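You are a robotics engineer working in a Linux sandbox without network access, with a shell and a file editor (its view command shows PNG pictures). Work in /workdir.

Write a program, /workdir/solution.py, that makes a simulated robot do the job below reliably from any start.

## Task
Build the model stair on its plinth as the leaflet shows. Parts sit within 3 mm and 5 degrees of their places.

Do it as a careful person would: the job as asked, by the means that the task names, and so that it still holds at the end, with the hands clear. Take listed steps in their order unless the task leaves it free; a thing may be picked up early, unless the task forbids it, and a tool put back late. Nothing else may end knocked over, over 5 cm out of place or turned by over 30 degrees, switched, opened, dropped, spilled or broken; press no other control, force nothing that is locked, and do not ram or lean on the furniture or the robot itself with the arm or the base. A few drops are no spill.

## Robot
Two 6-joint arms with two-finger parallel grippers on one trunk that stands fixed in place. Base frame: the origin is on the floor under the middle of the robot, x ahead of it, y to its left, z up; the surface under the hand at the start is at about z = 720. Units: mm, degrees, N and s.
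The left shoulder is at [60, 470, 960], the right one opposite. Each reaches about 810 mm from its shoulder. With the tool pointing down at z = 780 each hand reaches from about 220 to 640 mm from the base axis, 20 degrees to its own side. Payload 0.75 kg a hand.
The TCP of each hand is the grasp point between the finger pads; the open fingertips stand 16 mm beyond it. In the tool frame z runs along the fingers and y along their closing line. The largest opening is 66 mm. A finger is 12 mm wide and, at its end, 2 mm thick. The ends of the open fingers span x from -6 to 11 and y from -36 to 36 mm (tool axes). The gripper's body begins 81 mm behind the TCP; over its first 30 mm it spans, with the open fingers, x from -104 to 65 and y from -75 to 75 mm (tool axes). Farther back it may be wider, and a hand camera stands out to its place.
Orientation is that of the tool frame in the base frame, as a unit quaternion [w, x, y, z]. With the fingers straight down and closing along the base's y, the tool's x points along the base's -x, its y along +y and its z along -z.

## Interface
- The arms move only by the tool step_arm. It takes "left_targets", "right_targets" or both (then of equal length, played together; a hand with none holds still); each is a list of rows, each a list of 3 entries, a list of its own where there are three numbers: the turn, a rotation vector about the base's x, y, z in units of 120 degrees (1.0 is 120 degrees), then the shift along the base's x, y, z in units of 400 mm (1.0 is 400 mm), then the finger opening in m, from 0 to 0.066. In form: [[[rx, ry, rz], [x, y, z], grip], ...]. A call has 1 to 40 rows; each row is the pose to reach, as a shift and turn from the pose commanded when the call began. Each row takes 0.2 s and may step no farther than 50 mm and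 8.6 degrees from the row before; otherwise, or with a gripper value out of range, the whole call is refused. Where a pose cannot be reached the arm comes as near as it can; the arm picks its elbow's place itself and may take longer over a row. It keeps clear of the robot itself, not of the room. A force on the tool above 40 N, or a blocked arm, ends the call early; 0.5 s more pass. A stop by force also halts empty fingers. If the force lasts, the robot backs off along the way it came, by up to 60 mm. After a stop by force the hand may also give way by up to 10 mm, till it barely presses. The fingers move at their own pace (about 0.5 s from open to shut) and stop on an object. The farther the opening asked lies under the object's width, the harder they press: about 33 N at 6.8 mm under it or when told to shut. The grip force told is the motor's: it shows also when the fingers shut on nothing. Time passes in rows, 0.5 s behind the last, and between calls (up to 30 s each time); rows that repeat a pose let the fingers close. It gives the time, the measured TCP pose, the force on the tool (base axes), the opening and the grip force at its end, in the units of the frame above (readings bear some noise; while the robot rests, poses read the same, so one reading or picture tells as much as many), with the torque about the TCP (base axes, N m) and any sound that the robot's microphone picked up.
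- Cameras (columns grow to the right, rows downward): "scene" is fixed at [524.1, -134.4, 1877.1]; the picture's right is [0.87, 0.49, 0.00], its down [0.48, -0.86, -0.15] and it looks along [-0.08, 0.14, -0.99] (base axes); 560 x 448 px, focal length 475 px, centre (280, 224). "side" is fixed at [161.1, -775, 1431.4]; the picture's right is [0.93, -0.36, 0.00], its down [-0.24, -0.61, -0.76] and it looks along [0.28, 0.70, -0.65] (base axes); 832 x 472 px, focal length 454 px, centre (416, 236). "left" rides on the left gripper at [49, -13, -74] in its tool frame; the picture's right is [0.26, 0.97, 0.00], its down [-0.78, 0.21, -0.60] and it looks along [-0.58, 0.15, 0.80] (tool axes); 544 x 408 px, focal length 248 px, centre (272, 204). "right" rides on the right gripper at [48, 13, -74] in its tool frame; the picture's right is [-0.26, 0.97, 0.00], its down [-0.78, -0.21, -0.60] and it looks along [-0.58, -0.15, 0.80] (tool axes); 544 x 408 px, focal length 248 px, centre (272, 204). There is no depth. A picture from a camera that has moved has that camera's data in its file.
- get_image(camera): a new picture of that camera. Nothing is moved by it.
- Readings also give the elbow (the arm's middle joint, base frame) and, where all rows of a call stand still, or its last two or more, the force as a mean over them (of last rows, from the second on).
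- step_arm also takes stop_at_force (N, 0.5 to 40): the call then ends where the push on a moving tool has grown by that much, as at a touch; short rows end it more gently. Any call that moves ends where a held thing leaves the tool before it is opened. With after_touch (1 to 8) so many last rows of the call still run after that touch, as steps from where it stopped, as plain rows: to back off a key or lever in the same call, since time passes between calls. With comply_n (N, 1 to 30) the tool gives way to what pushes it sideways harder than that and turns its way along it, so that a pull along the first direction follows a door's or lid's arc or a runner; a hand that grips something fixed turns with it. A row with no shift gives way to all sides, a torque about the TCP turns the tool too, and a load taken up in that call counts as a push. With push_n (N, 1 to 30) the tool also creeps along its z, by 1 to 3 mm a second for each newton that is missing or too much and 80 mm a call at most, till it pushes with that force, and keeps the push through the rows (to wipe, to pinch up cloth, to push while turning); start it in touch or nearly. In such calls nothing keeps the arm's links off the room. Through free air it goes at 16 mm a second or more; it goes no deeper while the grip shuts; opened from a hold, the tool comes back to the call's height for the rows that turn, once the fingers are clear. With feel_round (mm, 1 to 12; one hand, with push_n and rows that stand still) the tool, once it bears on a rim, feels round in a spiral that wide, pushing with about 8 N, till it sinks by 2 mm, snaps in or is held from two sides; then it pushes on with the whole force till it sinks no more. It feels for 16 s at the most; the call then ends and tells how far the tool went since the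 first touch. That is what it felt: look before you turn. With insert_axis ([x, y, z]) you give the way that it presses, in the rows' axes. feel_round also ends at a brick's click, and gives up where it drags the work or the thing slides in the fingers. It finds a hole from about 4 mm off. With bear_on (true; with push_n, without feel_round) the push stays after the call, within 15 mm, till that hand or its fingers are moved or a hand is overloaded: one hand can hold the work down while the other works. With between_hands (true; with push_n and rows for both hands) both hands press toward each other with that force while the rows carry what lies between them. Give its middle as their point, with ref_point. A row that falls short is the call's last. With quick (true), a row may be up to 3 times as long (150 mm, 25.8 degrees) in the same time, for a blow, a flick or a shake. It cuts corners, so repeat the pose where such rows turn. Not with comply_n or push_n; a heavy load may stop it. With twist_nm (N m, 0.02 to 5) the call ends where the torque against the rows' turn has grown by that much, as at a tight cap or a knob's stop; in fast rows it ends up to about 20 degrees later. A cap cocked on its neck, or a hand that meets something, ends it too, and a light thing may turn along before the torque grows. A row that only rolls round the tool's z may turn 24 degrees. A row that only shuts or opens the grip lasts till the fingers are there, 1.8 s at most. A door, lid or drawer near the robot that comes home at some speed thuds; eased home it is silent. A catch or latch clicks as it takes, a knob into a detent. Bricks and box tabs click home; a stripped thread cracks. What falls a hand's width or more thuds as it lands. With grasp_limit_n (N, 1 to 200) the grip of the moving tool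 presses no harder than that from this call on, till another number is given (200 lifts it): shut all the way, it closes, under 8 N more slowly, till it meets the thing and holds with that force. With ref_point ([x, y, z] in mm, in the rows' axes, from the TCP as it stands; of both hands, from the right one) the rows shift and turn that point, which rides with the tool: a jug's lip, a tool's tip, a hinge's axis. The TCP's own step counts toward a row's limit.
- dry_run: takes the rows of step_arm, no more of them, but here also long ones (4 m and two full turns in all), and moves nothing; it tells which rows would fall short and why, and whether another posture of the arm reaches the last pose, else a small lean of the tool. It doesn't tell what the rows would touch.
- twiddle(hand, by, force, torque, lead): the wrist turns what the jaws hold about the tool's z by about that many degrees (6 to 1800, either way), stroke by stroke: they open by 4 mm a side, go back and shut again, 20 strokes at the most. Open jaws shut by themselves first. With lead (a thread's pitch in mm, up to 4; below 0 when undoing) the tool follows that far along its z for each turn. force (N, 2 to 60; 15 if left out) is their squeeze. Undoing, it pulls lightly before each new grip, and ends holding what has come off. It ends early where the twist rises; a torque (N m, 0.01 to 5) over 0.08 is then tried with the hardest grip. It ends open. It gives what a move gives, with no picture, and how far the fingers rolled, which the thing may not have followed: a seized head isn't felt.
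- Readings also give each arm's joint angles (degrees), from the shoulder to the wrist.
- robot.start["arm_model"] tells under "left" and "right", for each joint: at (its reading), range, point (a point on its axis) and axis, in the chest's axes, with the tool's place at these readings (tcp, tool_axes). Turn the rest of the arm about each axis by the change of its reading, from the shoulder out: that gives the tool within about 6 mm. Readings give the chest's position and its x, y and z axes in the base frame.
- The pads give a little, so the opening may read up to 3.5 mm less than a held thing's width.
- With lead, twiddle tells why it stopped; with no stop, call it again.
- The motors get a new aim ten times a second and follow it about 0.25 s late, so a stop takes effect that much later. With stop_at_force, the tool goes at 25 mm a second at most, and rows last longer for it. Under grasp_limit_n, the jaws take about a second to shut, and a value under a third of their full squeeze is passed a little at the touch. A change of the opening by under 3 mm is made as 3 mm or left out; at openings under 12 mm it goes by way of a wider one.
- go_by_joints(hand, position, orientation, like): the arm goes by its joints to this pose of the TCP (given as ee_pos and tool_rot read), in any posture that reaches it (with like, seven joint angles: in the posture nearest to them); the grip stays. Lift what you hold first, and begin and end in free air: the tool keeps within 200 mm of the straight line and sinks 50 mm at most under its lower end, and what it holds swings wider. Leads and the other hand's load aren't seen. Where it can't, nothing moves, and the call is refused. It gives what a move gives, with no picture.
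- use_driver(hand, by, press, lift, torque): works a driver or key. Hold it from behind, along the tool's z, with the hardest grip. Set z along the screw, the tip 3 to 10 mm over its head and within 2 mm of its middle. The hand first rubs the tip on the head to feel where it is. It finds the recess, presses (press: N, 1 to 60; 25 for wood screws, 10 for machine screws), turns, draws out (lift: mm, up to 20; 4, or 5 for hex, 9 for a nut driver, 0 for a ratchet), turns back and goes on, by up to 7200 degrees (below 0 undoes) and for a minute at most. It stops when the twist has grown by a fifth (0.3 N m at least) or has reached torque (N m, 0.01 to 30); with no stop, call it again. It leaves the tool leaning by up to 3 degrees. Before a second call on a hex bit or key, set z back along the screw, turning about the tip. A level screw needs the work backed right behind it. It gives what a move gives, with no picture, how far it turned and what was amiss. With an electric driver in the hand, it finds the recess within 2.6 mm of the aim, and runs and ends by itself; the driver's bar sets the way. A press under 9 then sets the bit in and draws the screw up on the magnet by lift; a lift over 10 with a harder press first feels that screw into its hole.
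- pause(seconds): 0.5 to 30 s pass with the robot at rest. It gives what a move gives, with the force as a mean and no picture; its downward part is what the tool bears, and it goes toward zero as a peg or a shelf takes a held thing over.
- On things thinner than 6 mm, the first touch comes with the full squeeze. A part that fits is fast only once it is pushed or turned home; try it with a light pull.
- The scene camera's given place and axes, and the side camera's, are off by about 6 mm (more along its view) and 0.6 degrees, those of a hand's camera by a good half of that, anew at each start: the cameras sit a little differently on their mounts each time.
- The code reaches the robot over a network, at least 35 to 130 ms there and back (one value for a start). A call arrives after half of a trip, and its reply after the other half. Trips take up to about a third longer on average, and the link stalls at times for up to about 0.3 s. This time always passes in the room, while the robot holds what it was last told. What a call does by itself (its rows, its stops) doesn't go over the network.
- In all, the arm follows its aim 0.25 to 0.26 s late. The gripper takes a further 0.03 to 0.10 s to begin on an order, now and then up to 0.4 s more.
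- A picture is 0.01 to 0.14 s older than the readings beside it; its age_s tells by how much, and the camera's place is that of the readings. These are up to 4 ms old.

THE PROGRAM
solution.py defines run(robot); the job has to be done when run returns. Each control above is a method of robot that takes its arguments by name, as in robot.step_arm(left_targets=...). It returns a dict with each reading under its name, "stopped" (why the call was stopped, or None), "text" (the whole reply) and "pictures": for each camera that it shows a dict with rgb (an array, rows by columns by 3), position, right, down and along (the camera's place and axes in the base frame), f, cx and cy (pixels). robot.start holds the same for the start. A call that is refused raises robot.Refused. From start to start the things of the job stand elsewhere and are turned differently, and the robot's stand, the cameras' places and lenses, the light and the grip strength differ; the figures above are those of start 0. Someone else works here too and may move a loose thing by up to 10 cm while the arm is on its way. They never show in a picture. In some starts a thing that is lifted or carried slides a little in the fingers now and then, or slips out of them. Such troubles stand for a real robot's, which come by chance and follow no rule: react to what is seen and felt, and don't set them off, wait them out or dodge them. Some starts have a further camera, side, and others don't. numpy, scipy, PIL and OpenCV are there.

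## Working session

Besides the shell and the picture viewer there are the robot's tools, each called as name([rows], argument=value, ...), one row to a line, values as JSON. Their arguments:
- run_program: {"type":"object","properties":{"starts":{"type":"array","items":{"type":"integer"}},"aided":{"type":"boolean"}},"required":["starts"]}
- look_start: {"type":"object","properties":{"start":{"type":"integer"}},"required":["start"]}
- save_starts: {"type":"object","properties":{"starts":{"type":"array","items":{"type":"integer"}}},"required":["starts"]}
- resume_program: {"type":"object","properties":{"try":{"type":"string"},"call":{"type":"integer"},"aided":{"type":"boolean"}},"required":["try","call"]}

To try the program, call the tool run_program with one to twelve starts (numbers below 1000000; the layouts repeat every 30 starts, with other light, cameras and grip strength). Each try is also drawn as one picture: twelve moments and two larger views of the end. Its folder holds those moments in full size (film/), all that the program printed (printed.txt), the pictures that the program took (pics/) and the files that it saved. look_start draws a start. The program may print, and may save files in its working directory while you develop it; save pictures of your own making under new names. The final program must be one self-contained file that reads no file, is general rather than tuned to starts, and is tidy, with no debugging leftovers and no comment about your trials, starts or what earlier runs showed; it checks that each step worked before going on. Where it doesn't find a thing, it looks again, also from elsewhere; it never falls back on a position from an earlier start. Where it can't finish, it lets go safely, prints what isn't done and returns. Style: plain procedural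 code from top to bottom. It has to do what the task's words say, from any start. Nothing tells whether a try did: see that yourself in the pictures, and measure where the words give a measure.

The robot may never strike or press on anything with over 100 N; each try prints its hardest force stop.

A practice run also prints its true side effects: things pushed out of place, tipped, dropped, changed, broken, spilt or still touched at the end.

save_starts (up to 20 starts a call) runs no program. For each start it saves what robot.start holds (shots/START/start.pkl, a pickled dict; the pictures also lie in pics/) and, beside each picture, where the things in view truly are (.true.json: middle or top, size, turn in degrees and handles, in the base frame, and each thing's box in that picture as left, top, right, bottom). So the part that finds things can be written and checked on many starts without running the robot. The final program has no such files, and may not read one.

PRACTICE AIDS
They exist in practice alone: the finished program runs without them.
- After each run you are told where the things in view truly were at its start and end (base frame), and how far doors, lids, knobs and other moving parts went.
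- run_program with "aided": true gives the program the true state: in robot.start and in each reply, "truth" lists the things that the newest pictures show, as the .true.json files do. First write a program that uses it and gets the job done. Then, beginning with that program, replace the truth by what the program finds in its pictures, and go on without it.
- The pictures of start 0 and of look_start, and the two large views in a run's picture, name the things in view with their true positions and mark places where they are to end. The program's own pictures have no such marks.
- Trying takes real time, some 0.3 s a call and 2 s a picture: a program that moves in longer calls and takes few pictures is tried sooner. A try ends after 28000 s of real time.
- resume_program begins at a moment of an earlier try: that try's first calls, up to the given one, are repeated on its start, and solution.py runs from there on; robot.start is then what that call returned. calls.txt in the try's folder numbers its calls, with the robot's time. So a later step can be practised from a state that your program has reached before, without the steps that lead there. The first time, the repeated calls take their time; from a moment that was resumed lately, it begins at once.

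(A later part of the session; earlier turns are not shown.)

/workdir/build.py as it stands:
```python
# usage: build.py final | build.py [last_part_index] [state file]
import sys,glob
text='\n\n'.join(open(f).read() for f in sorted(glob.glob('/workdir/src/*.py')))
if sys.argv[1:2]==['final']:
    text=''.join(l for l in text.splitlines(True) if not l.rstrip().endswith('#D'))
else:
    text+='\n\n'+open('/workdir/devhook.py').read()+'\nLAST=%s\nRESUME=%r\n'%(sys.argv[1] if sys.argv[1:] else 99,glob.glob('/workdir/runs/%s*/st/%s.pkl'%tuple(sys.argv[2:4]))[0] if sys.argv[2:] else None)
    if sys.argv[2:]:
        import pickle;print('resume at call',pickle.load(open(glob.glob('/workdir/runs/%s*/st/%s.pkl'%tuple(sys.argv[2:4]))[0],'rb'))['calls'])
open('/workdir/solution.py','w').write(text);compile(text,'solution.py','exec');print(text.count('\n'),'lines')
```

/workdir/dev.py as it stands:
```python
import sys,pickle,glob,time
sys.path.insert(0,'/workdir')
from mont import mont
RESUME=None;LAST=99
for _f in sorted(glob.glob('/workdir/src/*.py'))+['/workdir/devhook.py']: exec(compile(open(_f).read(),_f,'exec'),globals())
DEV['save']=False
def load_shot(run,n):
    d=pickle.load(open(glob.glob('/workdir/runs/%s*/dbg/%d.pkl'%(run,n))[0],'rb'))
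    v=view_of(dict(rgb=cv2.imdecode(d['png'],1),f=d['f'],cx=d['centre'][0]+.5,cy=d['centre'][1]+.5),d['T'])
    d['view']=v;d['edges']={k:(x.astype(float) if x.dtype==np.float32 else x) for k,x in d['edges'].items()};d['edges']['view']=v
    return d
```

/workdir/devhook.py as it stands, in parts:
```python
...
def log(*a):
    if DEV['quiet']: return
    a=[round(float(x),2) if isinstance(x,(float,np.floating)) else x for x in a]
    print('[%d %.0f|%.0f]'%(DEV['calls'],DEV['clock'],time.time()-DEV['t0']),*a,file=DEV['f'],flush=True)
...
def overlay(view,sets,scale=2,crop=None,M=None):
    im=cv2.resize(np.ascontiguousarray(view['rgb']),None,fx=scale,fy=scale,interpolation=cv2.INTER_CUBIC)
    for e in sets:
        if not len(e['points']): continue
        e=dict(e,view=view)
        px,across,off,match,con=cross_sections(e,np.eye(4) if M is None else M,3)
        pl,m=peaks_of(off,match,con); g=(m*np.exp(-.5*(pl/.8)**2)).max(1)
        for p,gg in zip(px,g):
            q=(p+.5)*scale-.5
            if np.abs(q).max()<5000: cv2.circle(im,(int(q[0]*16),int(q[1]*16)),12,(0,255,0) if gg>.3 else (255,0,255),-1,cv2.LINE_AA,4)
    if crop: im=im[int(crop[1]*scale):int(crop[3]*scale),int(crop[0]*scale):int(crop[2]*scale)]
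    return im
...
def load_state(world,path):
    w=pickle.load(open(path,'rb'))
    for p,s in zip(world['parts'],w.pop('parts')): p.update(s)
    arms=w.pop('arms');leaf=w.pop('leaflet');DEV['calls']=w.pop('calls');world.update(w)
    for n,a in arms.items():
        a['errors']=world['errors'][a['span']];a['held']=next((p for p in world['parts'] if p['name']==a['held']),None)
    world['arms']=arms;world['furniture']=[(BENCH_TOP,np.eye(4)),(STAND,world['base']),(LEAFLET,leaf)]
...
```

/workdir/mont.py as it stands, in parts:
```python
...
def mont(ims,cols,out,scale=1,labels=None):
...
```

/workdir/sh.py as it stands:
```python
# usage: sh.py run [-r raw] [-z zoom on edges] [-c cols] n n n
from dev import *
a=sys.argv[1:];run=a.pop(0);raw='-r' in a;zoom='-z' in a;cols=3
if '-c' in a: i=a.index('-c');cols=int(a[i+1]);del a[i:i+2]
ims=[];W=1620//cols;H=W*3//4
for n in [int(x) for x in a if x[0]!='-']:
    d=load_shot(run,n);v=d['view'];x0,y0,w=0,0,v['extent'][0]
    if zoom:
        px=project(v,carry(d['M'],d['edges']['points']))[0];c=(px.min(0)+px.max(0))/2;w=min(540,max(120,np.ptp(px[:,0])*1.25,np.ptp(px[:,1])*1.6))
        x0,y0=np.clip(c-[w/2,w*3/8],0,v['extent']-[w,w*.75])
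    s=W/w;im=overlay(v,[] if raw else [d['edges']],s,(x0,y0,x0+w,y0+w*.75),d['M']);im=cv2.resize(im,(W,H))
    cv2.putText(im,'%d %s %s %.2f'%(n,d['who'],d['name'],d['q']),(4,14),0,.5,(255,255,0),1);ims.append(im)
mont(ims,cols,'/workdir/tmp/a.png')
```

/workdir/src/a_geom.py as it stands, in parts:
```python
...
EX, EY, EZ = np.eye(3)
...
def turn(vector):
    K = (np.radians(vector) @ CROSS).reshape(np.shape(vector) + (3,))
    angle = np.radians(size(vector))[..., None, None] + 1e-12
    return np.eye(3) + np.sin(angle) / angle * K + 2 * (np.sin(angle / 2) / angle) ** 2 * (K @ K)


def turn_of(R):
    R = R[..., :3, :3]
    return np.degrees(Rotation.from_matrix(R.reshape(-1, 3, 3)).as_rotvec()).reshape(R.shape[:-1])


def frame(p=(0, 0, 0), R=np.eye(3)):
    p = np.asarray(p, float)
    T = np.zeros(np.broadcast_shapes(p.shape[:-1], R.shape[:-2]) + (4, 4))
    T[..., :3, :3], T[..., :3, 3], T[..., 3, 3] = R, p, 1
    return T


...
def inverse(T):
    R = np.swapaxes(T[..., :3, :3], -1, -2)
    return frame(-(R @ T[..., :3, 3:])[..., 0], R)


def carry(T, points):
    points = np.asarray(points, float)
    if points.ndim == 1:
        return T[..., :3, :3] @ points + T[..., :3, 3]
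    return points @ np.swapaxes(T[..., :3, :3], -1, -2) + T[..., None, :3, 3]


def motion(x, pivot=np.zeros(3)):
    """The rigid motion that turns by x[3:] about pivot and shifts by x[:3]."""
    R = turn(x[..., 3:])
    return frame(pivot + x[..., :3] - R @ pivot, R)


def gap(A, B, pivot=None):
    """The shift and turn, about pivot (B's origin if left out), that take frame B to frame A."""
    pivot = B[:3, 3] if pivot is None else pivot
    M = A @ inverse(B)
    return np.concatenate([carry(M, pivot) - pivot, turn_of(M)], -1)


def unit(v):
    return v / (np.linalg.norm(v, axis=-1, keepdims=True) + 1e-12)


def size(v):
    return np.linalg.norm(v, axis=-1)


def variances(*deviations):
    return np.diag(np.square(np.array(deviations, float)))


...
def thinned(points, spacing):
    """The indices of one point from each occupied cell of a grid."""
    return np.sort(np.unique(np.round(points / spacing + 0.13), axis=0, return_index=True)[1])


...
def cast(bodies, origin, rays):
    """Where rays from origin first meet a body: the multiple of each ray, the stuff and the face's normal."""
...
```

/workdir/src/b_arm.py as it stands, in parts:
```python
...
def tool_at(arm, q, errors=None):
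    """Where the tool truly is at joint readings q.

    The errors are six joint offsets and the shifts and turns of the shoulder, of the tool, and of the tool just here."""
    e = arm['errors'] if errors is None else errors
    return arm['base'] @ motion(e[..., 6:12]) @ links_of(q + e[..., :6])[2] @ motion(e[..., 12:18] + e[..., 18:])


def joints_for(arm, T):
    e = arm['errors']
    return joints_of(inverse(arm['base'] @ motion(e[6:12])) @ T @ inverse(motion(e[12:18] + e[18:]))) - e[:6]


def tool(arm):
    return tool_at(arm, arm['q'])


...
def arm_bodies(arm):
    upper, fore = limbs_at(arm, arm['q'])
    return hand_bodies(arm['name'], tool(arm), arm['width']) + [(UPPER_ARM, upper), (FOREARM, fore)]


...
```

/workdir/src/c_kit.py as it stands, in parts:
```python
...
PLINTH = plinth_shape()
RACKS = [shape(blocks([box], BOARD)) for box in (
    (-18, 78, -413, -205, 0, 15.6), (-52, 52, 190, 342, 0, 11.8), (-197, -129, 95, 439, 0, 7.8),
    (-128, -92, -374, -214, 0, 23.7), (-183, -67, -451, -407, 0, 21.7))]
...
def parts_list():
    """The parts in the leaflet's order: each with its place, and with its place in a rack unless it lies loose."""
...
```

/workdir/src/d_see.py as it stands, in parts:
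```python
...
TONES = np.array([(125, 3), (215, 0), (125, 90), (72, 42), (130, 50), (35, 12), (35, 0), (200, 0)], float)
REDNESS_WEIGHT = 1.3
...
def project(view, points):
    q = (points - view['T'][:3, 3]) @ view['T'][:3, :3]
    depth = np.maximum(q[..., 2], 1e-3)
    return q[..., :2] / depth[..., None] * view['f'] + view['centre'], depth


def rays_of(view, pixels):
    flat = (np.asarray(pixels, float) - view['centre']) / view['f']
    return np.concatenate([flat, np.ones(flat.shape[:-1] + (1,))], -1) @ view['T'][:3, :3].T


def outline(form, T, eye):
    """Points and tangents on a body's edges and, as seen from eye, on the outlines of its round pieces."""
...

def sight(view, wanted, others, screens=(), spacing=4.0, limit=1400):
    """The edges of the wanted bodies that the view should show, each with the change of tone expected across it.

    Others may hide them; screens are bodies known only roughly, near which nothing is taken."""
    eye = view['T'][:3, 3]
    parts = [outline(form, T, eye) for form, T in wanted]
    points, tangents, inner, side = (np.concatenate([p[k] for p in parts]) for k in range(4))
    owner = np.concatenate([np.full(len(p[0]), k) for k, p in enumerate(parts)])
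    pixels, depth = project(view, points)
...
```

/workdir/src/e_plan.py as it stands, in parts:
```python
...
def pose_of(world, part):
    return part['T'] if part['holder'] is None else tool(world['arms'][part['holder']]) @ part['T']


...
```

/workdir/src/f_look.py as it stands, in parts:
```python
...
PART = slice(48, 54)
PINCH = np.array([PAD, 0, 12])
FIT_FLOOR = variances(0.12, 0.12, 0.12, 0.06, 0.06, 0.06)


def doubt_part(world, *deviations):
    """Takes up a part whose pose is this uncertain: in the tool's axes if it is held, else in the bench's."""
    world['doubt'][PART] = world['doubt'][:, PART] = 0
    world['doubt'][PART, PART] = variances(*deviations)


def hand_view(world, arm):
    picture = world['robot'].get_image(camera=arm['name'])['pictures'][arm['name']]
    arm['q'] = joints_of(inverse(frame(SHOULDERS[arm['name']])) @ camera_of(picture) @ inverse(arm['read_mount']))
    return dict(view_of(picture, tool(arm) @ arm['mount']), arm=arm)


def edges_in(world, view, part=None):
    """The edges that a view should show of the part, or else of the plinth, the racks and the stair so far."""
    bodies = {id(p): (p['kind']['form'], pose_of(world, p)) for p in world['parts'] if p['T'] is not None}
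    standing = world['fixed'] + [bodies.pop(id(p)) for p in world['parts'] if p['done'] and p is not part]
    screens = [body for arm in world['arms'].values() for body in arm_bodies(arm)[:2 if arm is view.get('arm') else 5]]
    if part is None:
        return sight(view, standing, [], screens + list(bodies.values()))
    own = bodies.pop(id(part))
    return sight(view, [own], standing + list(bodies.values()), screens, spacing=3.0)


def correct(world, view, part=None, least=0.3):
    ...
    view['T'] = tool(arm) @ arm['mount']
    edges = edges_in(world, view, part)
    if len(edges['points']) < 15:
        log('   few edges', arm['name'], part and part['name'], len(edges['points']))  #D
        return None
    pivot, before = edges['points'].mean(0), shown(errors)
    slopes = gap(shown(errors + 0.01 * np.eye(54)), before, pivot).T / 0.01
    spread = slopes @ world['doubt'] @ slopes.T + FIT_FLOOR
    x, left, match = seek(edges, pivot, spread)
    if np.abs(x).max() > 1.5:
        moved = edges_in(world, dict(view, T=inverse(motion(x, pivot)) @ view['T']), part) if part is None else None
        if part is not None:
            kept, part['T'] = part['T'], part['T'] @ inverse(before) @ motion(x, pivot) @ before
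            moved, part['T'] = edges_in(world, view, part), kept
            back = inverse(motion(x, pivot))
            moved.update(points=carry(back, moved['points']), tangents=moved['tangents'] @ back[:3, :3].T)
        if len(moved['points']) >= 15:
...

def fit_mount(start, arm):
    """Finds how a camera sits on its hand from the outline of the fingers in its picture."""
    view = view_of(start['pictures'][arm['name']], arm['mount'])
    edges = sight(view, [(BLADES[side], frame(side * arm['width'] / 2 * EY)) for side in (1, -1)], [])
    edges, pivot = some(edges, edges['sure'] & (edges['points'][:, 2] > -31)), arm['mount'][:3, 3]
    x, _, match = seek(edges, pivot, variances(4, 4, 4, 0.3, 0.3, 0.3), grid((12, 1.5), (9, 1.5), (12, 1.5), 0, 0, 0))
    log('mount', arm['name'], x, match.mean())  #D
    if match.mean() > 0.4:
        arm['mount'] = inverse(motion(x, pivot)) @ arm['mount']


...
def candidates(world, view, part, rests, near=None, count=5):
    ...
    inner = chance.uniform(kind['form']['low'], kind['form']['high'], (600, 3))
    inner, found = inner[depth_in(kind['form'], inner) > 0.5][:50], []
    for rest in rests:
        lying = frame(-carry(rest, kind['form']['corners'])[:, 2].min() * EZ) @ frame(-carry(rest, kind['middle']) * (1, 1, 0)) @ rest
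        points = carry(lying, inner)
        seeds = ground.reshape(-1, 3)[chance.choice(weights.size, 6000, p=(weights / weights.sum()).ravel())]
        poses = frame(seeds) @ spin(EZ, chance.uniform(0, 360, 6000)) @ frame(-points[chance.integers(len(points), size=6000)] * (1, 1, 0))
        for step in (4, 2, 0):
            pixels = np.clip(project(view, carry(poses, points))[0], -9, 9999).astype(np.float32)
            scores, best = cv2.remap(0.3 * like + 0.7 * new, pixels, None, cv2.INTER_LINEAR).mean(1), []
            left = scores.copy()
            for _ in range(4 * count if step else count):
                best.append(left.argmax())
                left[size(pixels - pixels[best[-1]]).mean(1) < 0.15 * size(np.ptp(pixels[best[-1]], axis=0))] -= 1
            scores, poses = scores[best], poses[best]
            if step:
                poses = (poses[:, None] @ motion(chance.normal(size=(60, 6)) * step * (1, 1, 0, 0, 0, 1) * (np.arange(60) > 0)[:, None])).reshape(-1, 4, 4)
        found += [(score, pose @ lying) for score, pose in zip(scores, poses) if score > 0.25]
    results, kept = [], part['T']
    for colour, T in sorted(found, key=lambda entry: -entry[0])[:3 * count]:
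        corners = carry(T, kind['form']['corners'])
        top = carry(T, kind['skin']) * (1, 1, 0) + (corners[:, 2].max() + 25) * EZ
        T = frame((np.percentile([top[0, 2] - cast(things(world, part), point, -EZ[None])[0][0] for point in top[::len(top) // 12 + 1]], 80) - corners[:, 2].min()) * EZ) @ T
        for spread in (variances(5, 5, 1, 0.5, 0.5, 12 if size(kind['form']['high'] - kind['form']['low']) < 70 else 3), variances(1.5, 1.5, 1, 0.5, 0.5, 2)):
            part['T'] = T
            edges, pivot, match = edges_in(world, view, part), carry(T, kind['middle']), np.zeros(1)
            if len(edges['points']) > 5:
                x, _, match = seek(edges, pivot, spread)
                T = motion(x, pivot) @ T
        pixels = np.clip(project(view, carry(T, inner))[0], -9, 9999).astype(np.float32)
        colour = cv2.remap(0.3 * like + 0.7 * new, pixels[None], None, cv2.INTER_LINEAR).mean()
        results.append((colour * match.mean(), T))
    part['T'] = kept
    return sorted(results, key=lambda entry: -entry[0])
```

View /workdir/tmp/a.png

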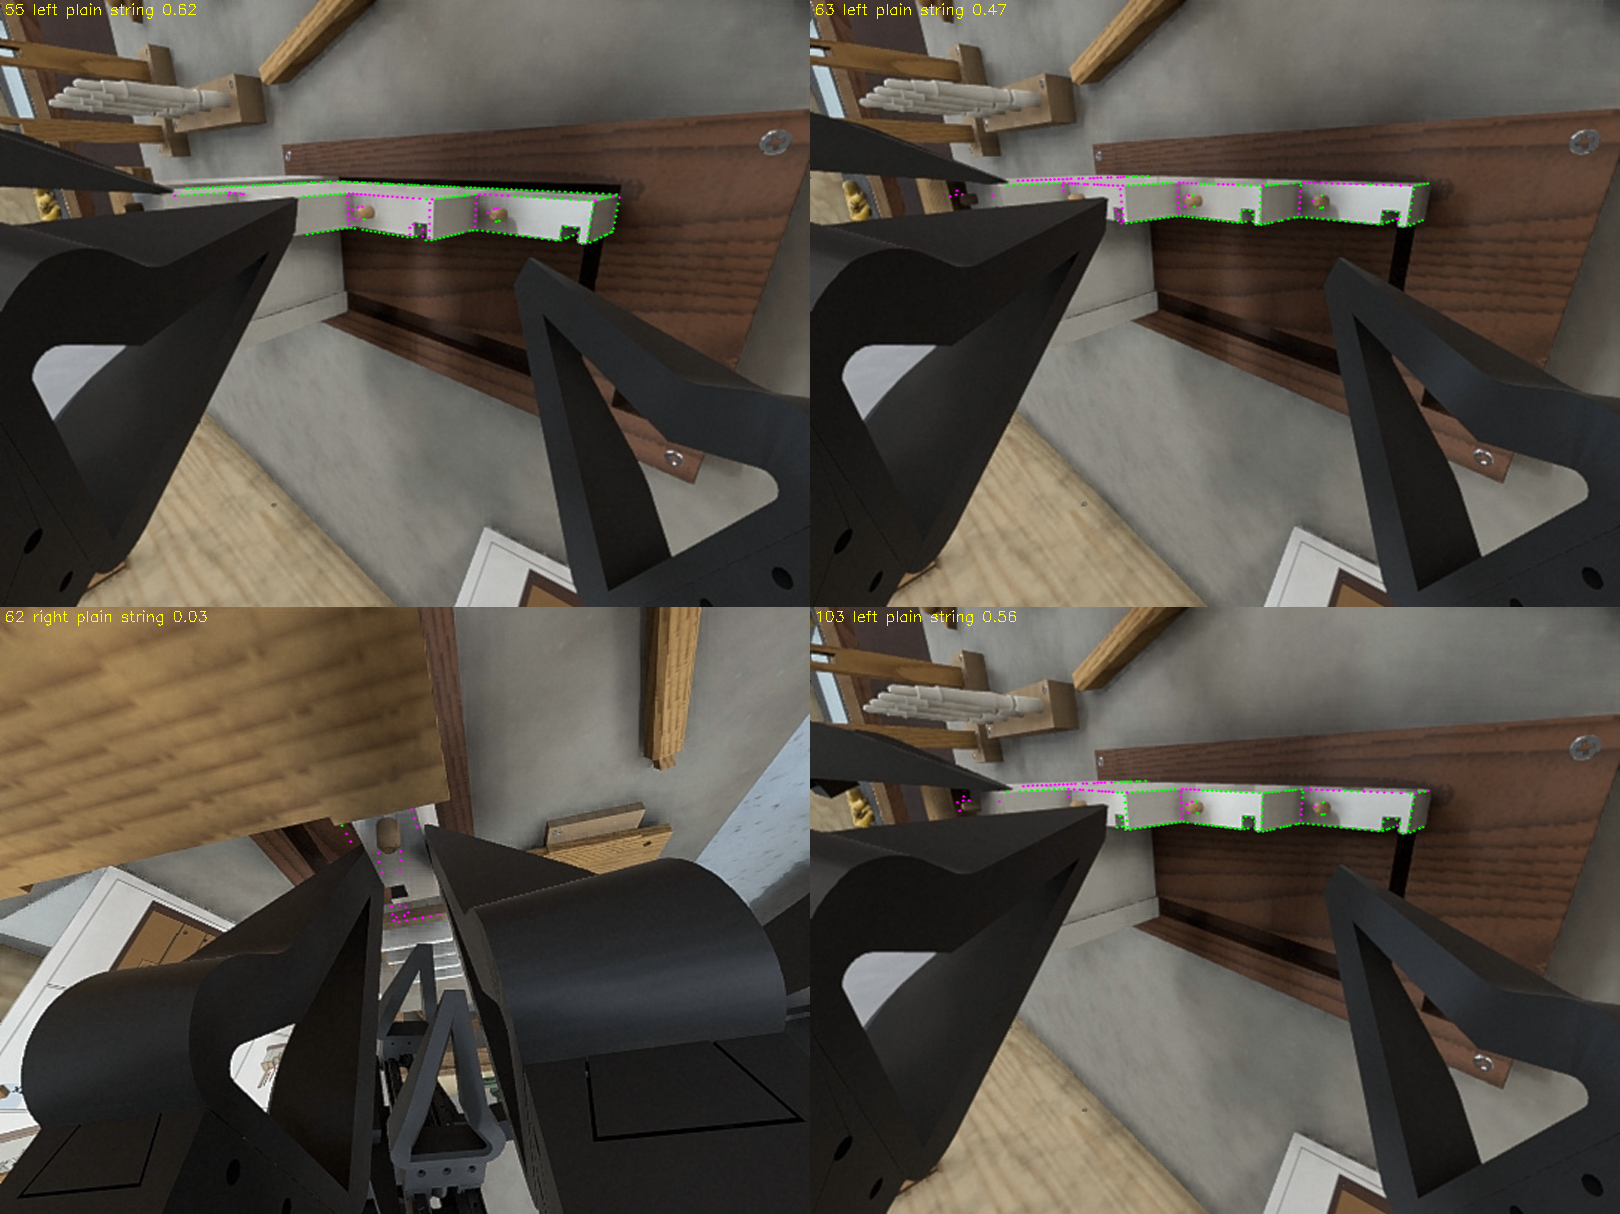

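```bash
cd /workdir; git add -A src devhook.py build.py dev.py sh.py >/dev/null 2>&1; git commit -qm "first draft" ; python3 - <<'E'
import re
s=open('src/d_see.py').read()
a=s.index("def sight(");
new='''def sight(view, wanted, others, screens=(), spacing=4.0, limit=1000):
    """The edges of the wanted bodies that the view should show, each with the change of tone expected across it.

    Others may hide them; screens are bodies known only roughly, near which nothing is taken."""
    eye, bodies = view['T'][:3, 3], list(wanted) + list(others)
    points, tangents, inner, side = map(np.concatenate, zip(*(outline(form, T, eye) for form, T in wanted)))
    pixels, depth = project(view, points)
    along = project(view, points + 0.5 * tangents)[0] - pixels
    inside = (pixels > 5).all(1) & (pixels < view['extent'] - 6).all(1)
    keep = np.flatnonzero((depth > 25) & inside & (size(along) * depth > 0.125 * view['f']))
    keep = keep[thinned(np.c_[pixels[keep], spacing * np.abs(unit(along[keep])), depth[keep]], spacing)]
    keep = keep[cast(bodies, eye, points[keep] - eye)[0] > 1 - 0.35 / depth[keep]]
    keep = keep[np.linspace(0, len(keep) - 1, min(len(keep), 2 * limit)).astype(int)]
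    for offset in ((0, 0), (5, 0), (-5, 0), (0, 5), (0, -5)) if screens else ():
        keep = keep[cast(screens, eye, rays_of(view, pixels[keep] + offset))[0] > depth[keep] + 12]
    points, tangents, inner, side, pixels, depth = (a[keep] for a in (points, tangents, inner, side, pixels, depth))
    across = unit(along[keep])[:, ::-1] * [-1, 1]
    inward = np.sign(((project(view, points + 0.3 * side)[0] - pixels) * across).sum(1))
    sides = []
    for sign in (-1, 1):
        reach, stuff, normal = cast(bodies + list(screens), eye, rays_of(view, pixels + sign * 0.7 * across))
        own = (inner >= 0) & (inward == sign)
        stuff[own], normal[own], reach[own] = inner[own], EX, depth[own]
        sides.append((stuff, normal, TONES[stuff] * (0.68 + 0.32 * np.maximum(normal[:, 2:], -0.5)), reach))
    (stuff_a, normal_a, tone_a, reach_a), (stuff_b, normal_b, tone_b, reach_b) = sides
    change = (tone_b - tone_a) * [1, REDNESS_WEIGHT]
    sure = (stuff_a != stuff_b) & (size(change) > 0.15 * (tone_a[:, 0] + tone_b[:, 0]))
    change = np.where(sure[:, None], change, (tone_a + tone_b) * [1, REDNESS_WEIGHT])
    keep = (stuff_a != stuff_b) | ((normal_a * normal_b).sum(1) < 0.9) | (np.abs(reach_b - reach_a) > 0.03 * depth)
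    keep = np.flatnonzero(keep)
    keep = keep[thinned(np.c_[pixels[keep], spacing * np.abs(across[keep]), spacing * sure[keep]], spacing)]
    keep = keep[np.linspace(0, len(keep) - 1, min(len(keep), limit)).astype(int)]
    return dict(view=view, points=points[keep], tangents=tangents[keep], across=across[keep], sure=sure[keep],
                change=unit(change[keep]), weight=np.where(sure[keep], 1, 0.25), stuffs=np.c_[stuff_a, stuff_b][keep])


def some(edges, keep):
    return {key: value if key == 'view' else value[keep] for key, value in edges.items()}


def strength_of(edges, steps):
    """How well changes of tone (edge by place by tone) agree with those expected: 0 to 1, and the contrast.

    Where both sides are of one stuff, only the brightness may change, either way."""
    bright, red = edges['change'].T[..., None]
    along, astray = steps[..., 0] * bright + steps[..., 1] * red, np.abs(steps[..., 1] * bright - steps[..., 0] * red)
    agree = np.maximum(np.where(edges['sure'][:, None], along, np.abs(along) - 1.5 * astray), 0)
    return agree ** 2 / (agree ** 2 + 0.12 ** 2), agree


def cross_sections(edges, M, reach):
    """The picture sampled across each edge once moved by M: pixels, directions, offsets, match and contrast."""
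    view, points = edges['view'], carry(M, edges['points'])
    pixels = project(view, points)[0]
    along = unit(project(view, points + 0.5 * edges['tangents'] @ M[:3, :3].T)[0] - pixels)
    across = along[:, ::-1] * [-1, 1]
    offsets = np.arange(-reach - 1, reach + 1.01, 0.5)
    tones = 0
    for slide in (-1.3, 0, 1.3):
        at = (pixels[:, None] + offsets[:, None] * across[:, None] + slide * along[:, None]).astype(np.float32)
        tones = tones + cv2.remap(view['tones'], at, None, cv2.INTER_LINEAR, borderMode=cv2.BORDER_REPLICATE) / 3
    level = cv2.blur(tones[..., 0], (13, 1), borderType=cv2.BORDER_REPLICATE)[:, 2:-2, None]
    return (pixels, across, offsets[2:-2], *strength_of(edges, (tones[:, 4:] - tones[:, :-4]) / (level + 25)))


def peaks_of(offsets, match, contrast):
    """The local maxima of each cross-section: their exact offsets and their match (0 elsewhere)."""
    before, here, after = contrast[:, :-2], contrast[:, 1:-1], contrast[:, 2:]
    peak = (here > before) & (here >= after)
    shift = np.where(peak, 0.25 * (before - after) / np.minimum(before - 2 * here + after, -1e-9), 0)
    return offsets[1:-1] + shift, np.where(peak, match[:, 1:-1], 0)


def slopes_of(view, points, across, pivot):
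    """How far points move along across (pixels) for each mm of shift and each degree of turn about pivot."""
    R = view['T'][:3, :3]
    q = (points - view['T'][:3, 3]) @ R
    q[:, 2] = np.maximum(q[:, 2], 5)
    pull = np.c_[across, -(across * q[:, :2]).sum(1) / q[:, 2]] * (view['f'] / q[:, 2:]) @ R.T
    return np.c_[pull, np.radians(np.cross(points - pivot, pull))]


def settle(sets, pivot, spread, start=np.zeros(6), widths=(2.0, 1.3, 0.8), mean=np.zeros(6)):
    """The rigid motion of the edges in sets that fits their pictures best.

    spread is the covariance of that motion's shift and turn about pivot, beforehand, about mean.
    Gives the shift and turn, their covariance, and how well the edges match: 0 to 1."""
    x, belief, trust = start, np.linalg.inv(spread), np.concatenate([edges['weight'] for edges in sets])
    for width in widths:
        M, lines = motion(x, pivot), []
        for edges in sets:
            _, across, offsets, match, contrast = cross_sections(edges, M, np.ceil(2.5 * width + 1))
            slopes = slopes_of(edges['view'], carry(M, edges['points']), across, pivot + x[:3])
            lines.append((slopes, *peaks_of(offsets, match, contrast)))
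        slopes, places, match = map(np.concatenate, zip(*lines))
        step = np.zeros(6)
        for _ in range(4):
            near = match * np.exp(-0.5 * ((places - (slopes @ step)[:, None]) / width) ** 2)
            weight = near.sum(1)
            aim = (near * places).sum(1) / (weight + 1e-9)
            weight = weight / (weight + 0.3) * trust ** min(0.7 * width, 2) / (2 * width) ** 2
            total = belief + slopes.T @ (slopes * weight[:, None])
            step = np.linalg.solve(total, slopes.T @ (weight * aim) - belief @ (x - mean))
        x = np.r_[x[:3] + step[:3], turn_of(turn(step[3:]) @ turn(x[3:]))]
    return x, np.linalg.inv(total), np.average(near.max(1), weights=trust)


def scan(edges, pivot, trials, blur):
    """A rough match, summed over the edges, for each of their trial shifts and turns."""
    view, total, scores = edges['view'], edges['weight'].sum(), []
    edges = some(edges, np.sort(np.argsort(np.arange(len(edges['weight'])) * 0.618 % 1 / edges['weight'])[:250]))
    soft = cv2.GaussianBlur(view['tones'], (0, 0), blur)
    field = np.dstack([cv2.Sobel(soft, -1, 1, 0), cv2.Sobel(soft, -1, 0, 1)]) * (0.2 * blur) / (soft[..., :1] + 25)
    for chunk in np.array_split(trials, len(trials) // 400 + 1):
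        M = motion(chunk, pivot)
        pixels = project(view, carry(M, edges['points']))[0]
        along = unit(project(view, carry(M, edges['points'] + 0.5 * edges['tangents']))[0] - pixels)
        at = sampled(field, pixels)
        steps = at[..., 2:] * along[..., :1] - at[..., :2] * along[..., 1:]
        scores.append(np.average(strength_of(edges, steps.transpose(1, 0, 2))[0], 0, edges['weight']))
    return total * np.concatenate(scores)


def seek(sets, pivot, spread, trials=None):
    """settle, where the edges may lie too far from their places for that alone: from the best of many trial motions."""
    root, chance = np.linalg.cholesky(spread).T, np.random.default_rng(0)
    few = [(edges['view'], edges['points'][::len(edges['points']) // 12 + 1]) for edges in sets]
    span = np.sqrt(((spots_of(few, pivot, 0.1 * root) - spots_of(few, pivot, np.zeros(6))) ** 2).sum((0, 2)).mean()) * 10
    if span < 1.5:
        return settle(sets, pivot, spread)
    if trials is None:
        trials = chance.normal(size=(int(min(3000, 30 * span ** 2)), 6)) @ root * 1.25
    for blur, count, width in ((min(5, 1 + span / 5), 24, 0.3), (min(3, 1 + span / 10), 10, 0.12), (1.5, 4, 0)):
        scores, places, best = sum(scan(edges, pivot, trials, blur) for edges in sets), spots_of(few, pivot, trials), []
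        for _ in range(count):
            best.append(scores.argmax())
            scores[size(places - places[best[-1]]).mean(1) < 1.5 * blur] -= 1e4
        near = chance.normal(size=(int(np.clip(5 * span, 12, 70)), 1, 6)) @ root * width * min(1, 25 / span)
        starts, trials = trials[best], np.vstack([trials[best], (trials[best] + near).reshape(-1, 6)])
    results = [settle(sets, pivot, spread, start, (4.0, 3.0, 2.0, 1.3, 0.8)) for start in [np.zeros(6), *starts]]
    total = sum(edges['weight'].sum() for edges in sets)
    return max(results + [settle(sets, pivot, spread)], key=lambda r: total * r[2] - r[0] @ np.linalg.solve(spread, r[0]))


def spots_of(few, pivot, x):
    return np.concatenate([project(view, carry(motion(x, pivot), points))[0] for view, points in few], -2)


def sampled(field, pixels):
    return cv2.remap(field, np.clip(pixels, -9, 9999).astype(np.float32), None, cv2.INTER_LINEAR)


def grid(*spans):
    """Trial motions: every combination of six (half range, step) spans; 0 for one that stays fixed."""
    axes = [np.arange(-(s[0] // s[1]), s[0] // s[1] + 1) * s[1] if s else [0.0] for s in spans]
    return np.stack(np.meshgrid(*axes, indexing='ij'), -1).reshape(-1, 6)
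'''
open('src/d_see.py','w').write(s[:a]+new)

s=open('src/f_look.py').read()
a=s.index("def edges_in(");b=s.index("def fit_mount(")
new='''def edges_in(world, view, part=None, M=np.eye(4)):
    """The edges that a view should show of the part, or else of the plinth, the racks and the stair so far, once moved by M."""
    others = [p for p in world['parts'] if p['T'] is not None and p is not part]
    standing = world['fixed'] + [(p['kind']['form'], p['T']) for p in others if p['done']]
    loose = [(p['kind']['form'], pose_of(world, p)) for p in others if not p['done']]
    screens = [body for arm in world['arms'].values() for body in arm_bodies(arm)[:2 if arm is view.get('arm') else 5]]
    if part is None:
        return sight(view, [(form, M @ T) for form, T in standing], [], screens + [(form, M @ T) for form, T in loose])
    return sight(view, [(part['kind']['form'], M @ pose_of(world, part))], standing + loose, screens, 3.0)


def about_of(part):
    return PINCH if part['holder'] else carry(part['T'], part['kind']['middle'])


def shown_by(world, view, part, errors):
    """The frame of the part, or else of the bench, as the view's camera would see it with those errors."""
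    arm, T = view['arm'], np.eye(4) if part is None else motion(errors[..., PART], about_of(part)) @ part['T']
    if part is not None and part['holder']:
        holder = world['arms'][part['holder']]
        T = tool_at(holder, holder['q'], errors[..., holder['span']]) @ T
    return view['T'] @ inverse(tool_at(arm, arm['q'], errors[..., arm['span']]) @ arm['mount']) @ T


def spread_in(world, view, part, pivot):
    """How the errors move the part or the bench about pivot in a view, and the covariance of that motion."""
    errors = world['errors']
    slopes = gap(shown_by(world, view, part, errors + 0.01 * np.eye(54)), shown_by(world, view, part, errors), pivot).T / 0.01
    return slopes, slopes @ world['doubt'] @ slopes.T + FIT_FLOOR


def correct(world, edges, part, pose):
    """Corrects all beliefs by edges that were drawn for the part, or else the bench, at a pose that nearly fits their view."""
    view, errors, pivot = edges['view'], world['errors'], edges['points'].mean(0)
    slopes, spread = spread_in(world, view, part, pivot)
    mean = gap(shown_by(world, view, part, errors), pose, pivot)
    x, left, match = settle([edges], pivot, spread, widths=(1.3, 0.8), mean=mean)
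    shot(view, edges, motion(x, pivot), part and part['name'], match, x - mean, left, spread)  #D
    if match < FAIR:
        return
    gain, fitted, e = world['doubt'] @ slopes.T @ np.linalg.inv(spread), motion(x, pivot) @ pose, errors
    for _ in range(3):
        e = errors + gain @ (gap(fitted, shown_by(world, view, part, e), pivot) + slopes @ (e - errors))
    errors[:] = e
    world['doubt'] -= gain @ (spread - left) @ gain.T
    world['doubt'] = (world['doubt'] + world['doubt'].T) / 2
    if part is not None:
        part['T'] = motion(errors[PART], about_of(part)) @ part['T']
        errors[PART] = 0


def locate(world, views, part=None):
    """Fits the part, or else the standing things, to the hands' views and corrects all beliefs.

    Where they match poorly it searches more widely. Gives how well they match, or None if they should not show."""
    for view in views:
        view['T'] = tool(view['arm']) @ view['arm']['mount']
    sets = [edges for edges in (edges_in(world, view, part) for view in views) if edges['weight'].sum() > 8]
    if not sets:
        return None
    pivot, doubt, best = np.vstack([edges['points'] for edges in sets]).mean(0), world['doubt'], None
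    for wider in (0, 1):
        world['doubt'] = doubt + wider * (ASTRAY if part is None else SLID if part['holder'] else SHIFTED)
        spread = np.mean([spread_in(world, edges['view'], part, pivot)[1] for edges in sets], 0)
        M = motion(seek(sets, pivot, spread)[0], pivot)
        moved = [edges_in(world, edges['view'], part, M) for edges in sets]
        moved = [edges for edges in moved if edges['weight'].sum() > 8]
        match = settle(moved, pivot, spread, widths=(1.3, 0.8))[2] if moved else 0
        if best is None or match > max(best[0] + 0.07, FAIR):
            best = match, M, moved, world['doubt']
        if wider: log('   wider', part and part['name'], best[0], match, gap(M, np.eye(4), pivot))  #D
        if match > GOOD:
            break
    match, M, moved, world['doubt'] = best
    pose = M if part is None else M @ pose_of(world, part)
    for edges in moved:
        correct(world, edges, part, pose)
    return match


def look(world, arms, part=None):
    """Takes a picture with each of the arms and finds in them the standing things, then the part; gives the last match."""
    views = [hand_view(world, arm) for arm in arms]
    matches = [locate(world, [view]) for view in views]
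    return matches[0] if part is None else locate(world, views, part)


'''
s=s[:a]+new+s[b:]
s=s.replace("FIT_FLOOR = variances(0.12, 0.12, 0.12, 0.06, 0.06, 0.06)\n","""FIT_FLOOR = variances(0.12, 0.12, 0.12, 0.06, 0.06, 0.06)
ASTRAY = block_diag(*[np.zeros((18, 18)), variances(1.5, 1.5, 1.5, 0.5, 0.5, 0.5)] * 2, np.zeros((6, 6)))
SLID = block_diag(np.zeros((48, 48)), variances(4, 0.8, 4, 2, 6, 2))
SHIFTED = block_diag(np.zeros((48, 48)), variances(4, 4, 2, 2, 2, 4))
FAIR, GOOD = 0.4, 0.7
""")
s=s.replace("seek(edges, ","seek([edges], ").replace("match.mean()","match").replace("carry(T, kind['middle']), np.zeros(1)","carry(T, kind['middle']), 0")
s=s.replace("""            pixels = np.clip(project(view, carry(poses, points))[0], -9, 9999).astype(np.float32)
            scores, best = cv2.remap(0.3 * like + 0.7 * new, pixels, None, cv2.INTER_LINEAR).mean(1), []""","""            pixels = project(view, carry(poses, points))[0]
            scores, best = sampled(0.3 * like + 0.7 * new, pixels).mean(1), []""")
s=s.replace("""        pixels = np.clip(project(view, carry(T, inner))[0], -9, 9999).astype(np.float32)
        colour = cv2.remap(0.3 * like + 0.7 * new, pixels[None], None, cv2.INTER_LINEAR).mean()
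""","""        colour = sampled(0.3 * like + 0.7 * new, project(view, carry(T[None], inner))[0]).mean()
""")
open('src/f_look.py','w').write(s)
s=open('devhook.py').read()
s=s.replace("for p,gg in zip(px,g):","for p,gg,su in zip(px,g,e['sure']):").replace("12,(0,255,0) if gg>.3 else (255,0,255)","14 if su else 9,((0,255,0) if su else (0,200,255)) if gg>.3 else (255,0,255) if su else (255,150,0)")
open('devhook.py','w').write(s)
E
cat >> dev.py <<'E'
def world_at(run,d,tag=None):
    """world as at a shot (arms at their believed tool poses)"""
    world=dict(parts=parts_list(),fixed=[(f,np.eye(4)) for f in [PLINTH]+RACKS])
    load_state(world,sorted(glob.glob('/workdir/runs/%s*/st/%s.pkl'%(run,tag or '*')))[0])
    P=d['poses']
    for n,a in world['arms'].items():
        a['width']=P[n][1];a['q']=joints_for(a,P[n][0]);a['held']=None
    for p in world['parts']:
        p['T']=None
        if p['name'] in P:
            T,p['done'],p['holder']=P[p['name']]
            p['T']=T if not p['holder'] else inverse(P[p['holder']][0])@T
            if p['holder']: world['arms'][p['holder']]['held']=p
    return world
E
cat > tmp/t.py <<'E'
import sys;sys.path.insert(0,'/workdir')
from dev import *
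ims=[]
def shot(view,edges,M,name,q,x,left,spread):
    print('    ',view['arm']['name'],name,len(edges['points']),edges['sure'].sum(),round(q,2),x,np.sqrt(np.diag(left)).round(2))
    if name: ims.append(overlay(view,[edges],2,(130,0,400,202),M))
for ns in [(13,),(15,),(21,),(23,),(43,),(45,),(47,),(50,51),(54,55),(62,63)]:
    ds=[load_shot('014',n) for n in ns];w=world_at('014',ds[0],'end');p=w['parts'][0]
    if not p['holder']: p['T']=frame((0,-309,6));doubt_part(w,.5,.5,.3,.5,.5,.5)
    else: doubt_part(w,1,.4,1,1,1.5,1)
    T0=pose_of(w,p)
    views=[dict(d['view'],arm=w['arms'][d['who']]) for d in ds];t=time.time()
    for v in views: locate(w,[v])
    t1=time.time();m=locate(w,views,p)
    print(ns,m,gap(pose_of(w,p),T0),gap(pose_of(w,p),p['place']) if p['holder'] else '',round(t1-t,2),round(time.time()-t1,2))
mont(ims[:12],3,'/workdir/tmp/a.png')
E
OMP_NUM_THREADS=1 python3 tmp/t.py
```

```text
[235 0|1]    wider None 0.63 0.63 [-0.12  0.13 -0.09  0.   -0.01  0.02]
[235 0|1]    #1 right None n 306 q 0.63 x [-0.06  0.05 -0.04  0.    0.    0.  ] sd [0.2  0.26 0.23 0.08 0.09 0.08]
[235 0|1]    wider plain string 0.67 0.68 [-0.26 -0.39  0.22  0.06 -0.05  0.27]
[235 0|1]    #2 right plain string n 197 q 0.67 x [-0.11 -0.14 -0.05  0.09 -0.07  0.19] sd [0.16 0.37 0.36 0.22 0.2  0.18]
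(13,) 0.6711951201340564 [-0.09  0.02  0.    0.08 -0.06  0.18]  0.23 0.35
[235 0|3]    wider None 0.62 0.63 [0.1  0.12 0.08 0.01 0.12 0.05]
[235 0|3]    #3 right None n 288 q 0.62 x [0.04 0.01 0.05 0.   0.01 0.02] sd [0.21 0.34 0.22 0.08 0.09 0.08]
[235 0|3]    wider plain string 0.64 0.64 [-0.19 -0.11 -0.06  0.13 -0.14  0.42]
[235 0|3]    #4 right plain string n 198 q 0.64 x [-0.08 -0.14 -0.07  0.08 -0.11  0.23] sd [0.18 0.37 0.35 0.21 0.23 0.21]
(15,) 0.6387861680370647 [-0.03  0.03 -0.    0.08 -0.11  0.22]  0.23 0.38
[235 0|4]    wider None 0.66 0.66 [ 0.04  0.11  0.01 -0.04 -0.   -0.02]
[235 0|4]    #5 right None n 285 q 0.65 x [ 0.    0.03  0.01 -0.01  0.   -0.  ] sd [0.21 0.29 0.25 0.08 0.09 0.08]
[235 0|5]    wider plain string 0.69 0.7 [-0.15 -0.41  0.52 -0.03 -0.17  0.09]
[235 0|5]    #6 right plain string n 188 q 0.69 x [-0.03 -0.06  0.04  0.01 -0.16  0.1 ] sd [0.18 0.37 0.39 0.23 0.23 0.22]
(21,) 0.6894541289514465 [ 0.15 -0.03  0.02  0.01 -0.16  0.09]  0.25 0.39
[235 0|6]    wider None 0.61 0.62 [0.02 0.09 0.23 0.09 0.1  0.08]
[235 0|6]    #7 right None n 280 q 0.61 x [0.02 0.06 0.14 0.03 0.   0.02] sd [0.21 0.34 0.23 0.08 0.09 0.08]
[235 0|6]    wider plain string 0.67 0.67 [-0.27 -0.02  0.25 -0.02 -0.09  0.18]
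[235 0|6]    #8 right plain string n 192 q 0.67 x [-0.18  0.1   0.09 -0.03 -0.09  0.12] sd [0.18 0.37 0.36 0.21 0.22 0.22]
(23,) 0.6723420996353291 [-0.1   0.03  0.04 -0.03 -0.08  0.12]  0.24 0.36
[235 0|7]    wider None 0.64 0.65 [-0.03  0.22 -0.05 -0.01  0.01  0.  ]
[235 0|7]    #9 right None n 279 q 0.64 x [-0.02  0.03 -0.02  0.    0.    0.  ] sd [0.21 0.34 0.26 0.08 0.09 0.08]
[235 0|7]    #10 right plain string n 160 q 0.78 x [-0.25 -0.12  0.22 -0.04 -0.12  0.04] sd [0.13 0.37 0.41 0.24 0.25 0.19]
(43,) 0.7830518057446771 [-0.06 -0.12  0.09 -0.04 -0.11  0.03]  0.24 0.1
[235 0|9]    wider None 0.64 0.64 [-0.15  0.09  0.07  0.04 -0.01  0.02]
[235 0|9]    #11 right None n 274 q 0.63 x [-0.11  0.04  0.06  0.02  0.    0.01] sd [0.21 0.34 0.23 0.08 0.09 0.08]
[235 0|9]    wider plain string 0.67 0.68 [-0.36 -0.4   0.45  0.01 -0.18  0.27]
[235 0|9]    #12 right plain string n 170 q 0.67 x [-0.14 -0.06  0.05  0.01 -0.22  0.12] sd [0.16 0.4  0.37 0.23 0.22 0.23]
(45,) 0.6690282614249379 [ 0.13 -0.01  0.03  0.01 -0.21  0.11]  0.23 0.39
[235 0|10]    wider None 0.57 0.58 [ 0.02 -0.51  0.    0.02 -0.02 -0.06]
[235 0|10]    #13 right None n 203 q 0.58 x [-0.02 -0.03  0.    0.    0.   -0.01] sd [0.2  0.37 0.27 0.09 0.09 0.09]
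[235 0|11]    wider plain string 0.74 0.74 [-0.69  1.28 -6.91 -1.9   0.69 -0.36]
[235 0|11]    #14 right plain string n 136 q 0.74 x [-0.67  1.26 -6.95 -1.91  0.7  -0.39] sd [0.21 0.82 0.65 0.57 0.18 0.37]
(47,) 0.739518372562515 [-1.04 -0.95 -9.06 -1.91  0.7  -0.38] [  42.34 -309.59   17.85   -0.06   -0.2     0.28] 0.22 0.36
[235 0|12]    #15 right None n 303 q 0.8 x [-0.03  0.03 -0.12 -0.02  0.02 -0.  ] sd [0.14 0.2  0.23 0.07 0.08 0.07]
[235 0|12]    #16 left None n 492 q 0.72 x [ 0.03  0.04 -0.12 -0.03  0.04  0.01] sd [0.12 0.14 0.22 0.09 0.11 0.05]
[235 0|12]    #17 right plain string n 130 q 0.71 x [ 0.06  0.44 -0.15 -0.   -0.14  0.2 ] sd [0.15 0.61 0.58 0.74 0.2  0.31]
[235 0|12]    #18 left plain string n 275 q 0.66 x [ 0.24  0.89 -3.02 -0.8   0.19 -0.25] sd [0.1  0.2  0.49 0.25 0.15 0.1 ]
(50, 51) 0.719961848135994 [ 0.15  0.56 -2.48 -0.7   0.09 -0.01] [ 2.34 16.63 34.84  0.08  0.16 -0.02] 0.2 0.36
[235 0|13]    #19 right None n 179 q 0.79 x [-0.02 -0.   -0.07 -0.01 -0.03 -0.01] sd [0.13 0.23 0.24 0.07 0.07 0.08]
[235 0|13]    #20 left None n 455 q 0.71 x [ 0.06 -0.01 -0.08  0.01  0.06  0.03] sd [0.12 0.14 0.24 0.09 0.12 0.05]
[235 0|14]    #21 right plain string n 55 q 0.37 x [ 0.05 -0.16 -0.11 -0.11 -0.12 -0.01] sd [0.26 0.87 0.68 1.32 0.55 0.63]
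[235 0|14]    #22 left plain string n 287 q 0.79 x [ 0.39  0.06 -2.56 -0.78 -0.03 -0.46] sd [0.12 0.32 0.66 0.38 0.18 0.13]
(54, 55) 0.7192287924869659 [ 0.3  -0.54 -2.1  -0.75  0.03 -0.45] [ 2.99  0.75 14.5  -0.51 -0.17 -0.33] 0.15 0.3
[235 0|15]    #23 right None n 135 q 0.75 x [ 0.01  0.06 -0.03  0.   -0.03 -0.02] sd [0.13 0.24 0.23 0.08 0.07 0.08]
[235 0|15]    #24 left None n 424 q 0.7 x [-0.02 -0.03 -0.06  0.01  0.07  0.02] sd [0.13 0.14 0.25 0.09 0.13 0.05]
[235 0|16]    wider plain string 0.71 0.71 [-0.11 -2.55 -5.35 -0.38  0.18 -0.26]
[235 0|16]    #25 right plain string n 22 q 0.82 x [-0.19 -1.57 -5.27 -0.52 -0.01  0.1 ] sd [0.48 2.11 1.45 1.51 1.91 1.07]
[235 0|16]    #26 left plain string n 246 q 0.7 x [ 0.12 -0.26  0.67  0.19  0.65 -0.69] sd [0.14 0.39 0.54 0.42 0.33 0.19]
(62, 63) 0.7052925305132035 [-0.97 -2.83 -5.2  -0.33  0.67 -0.57] [-0.76 -0.43  0.37  0.09  0.21 -0.39] 0.15 0.69bash: git: command not found
Traceback (most recent call last):
  File "/workdir/tmp/t.py", line 16, in <module>
    mont(ims[:12],3,'/workdir/tmp/a.png')
    ~~~~^^^^^^^^^^^^^^^^^^^^^^^^^^^^^^^^^
  File "/workdir/mont.py", line 5, in mont
    H=max(i.shape[0] for i in ims);W=max(i.shape[1] for i in ims)
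ValueError: max() iterable argument is empty
```

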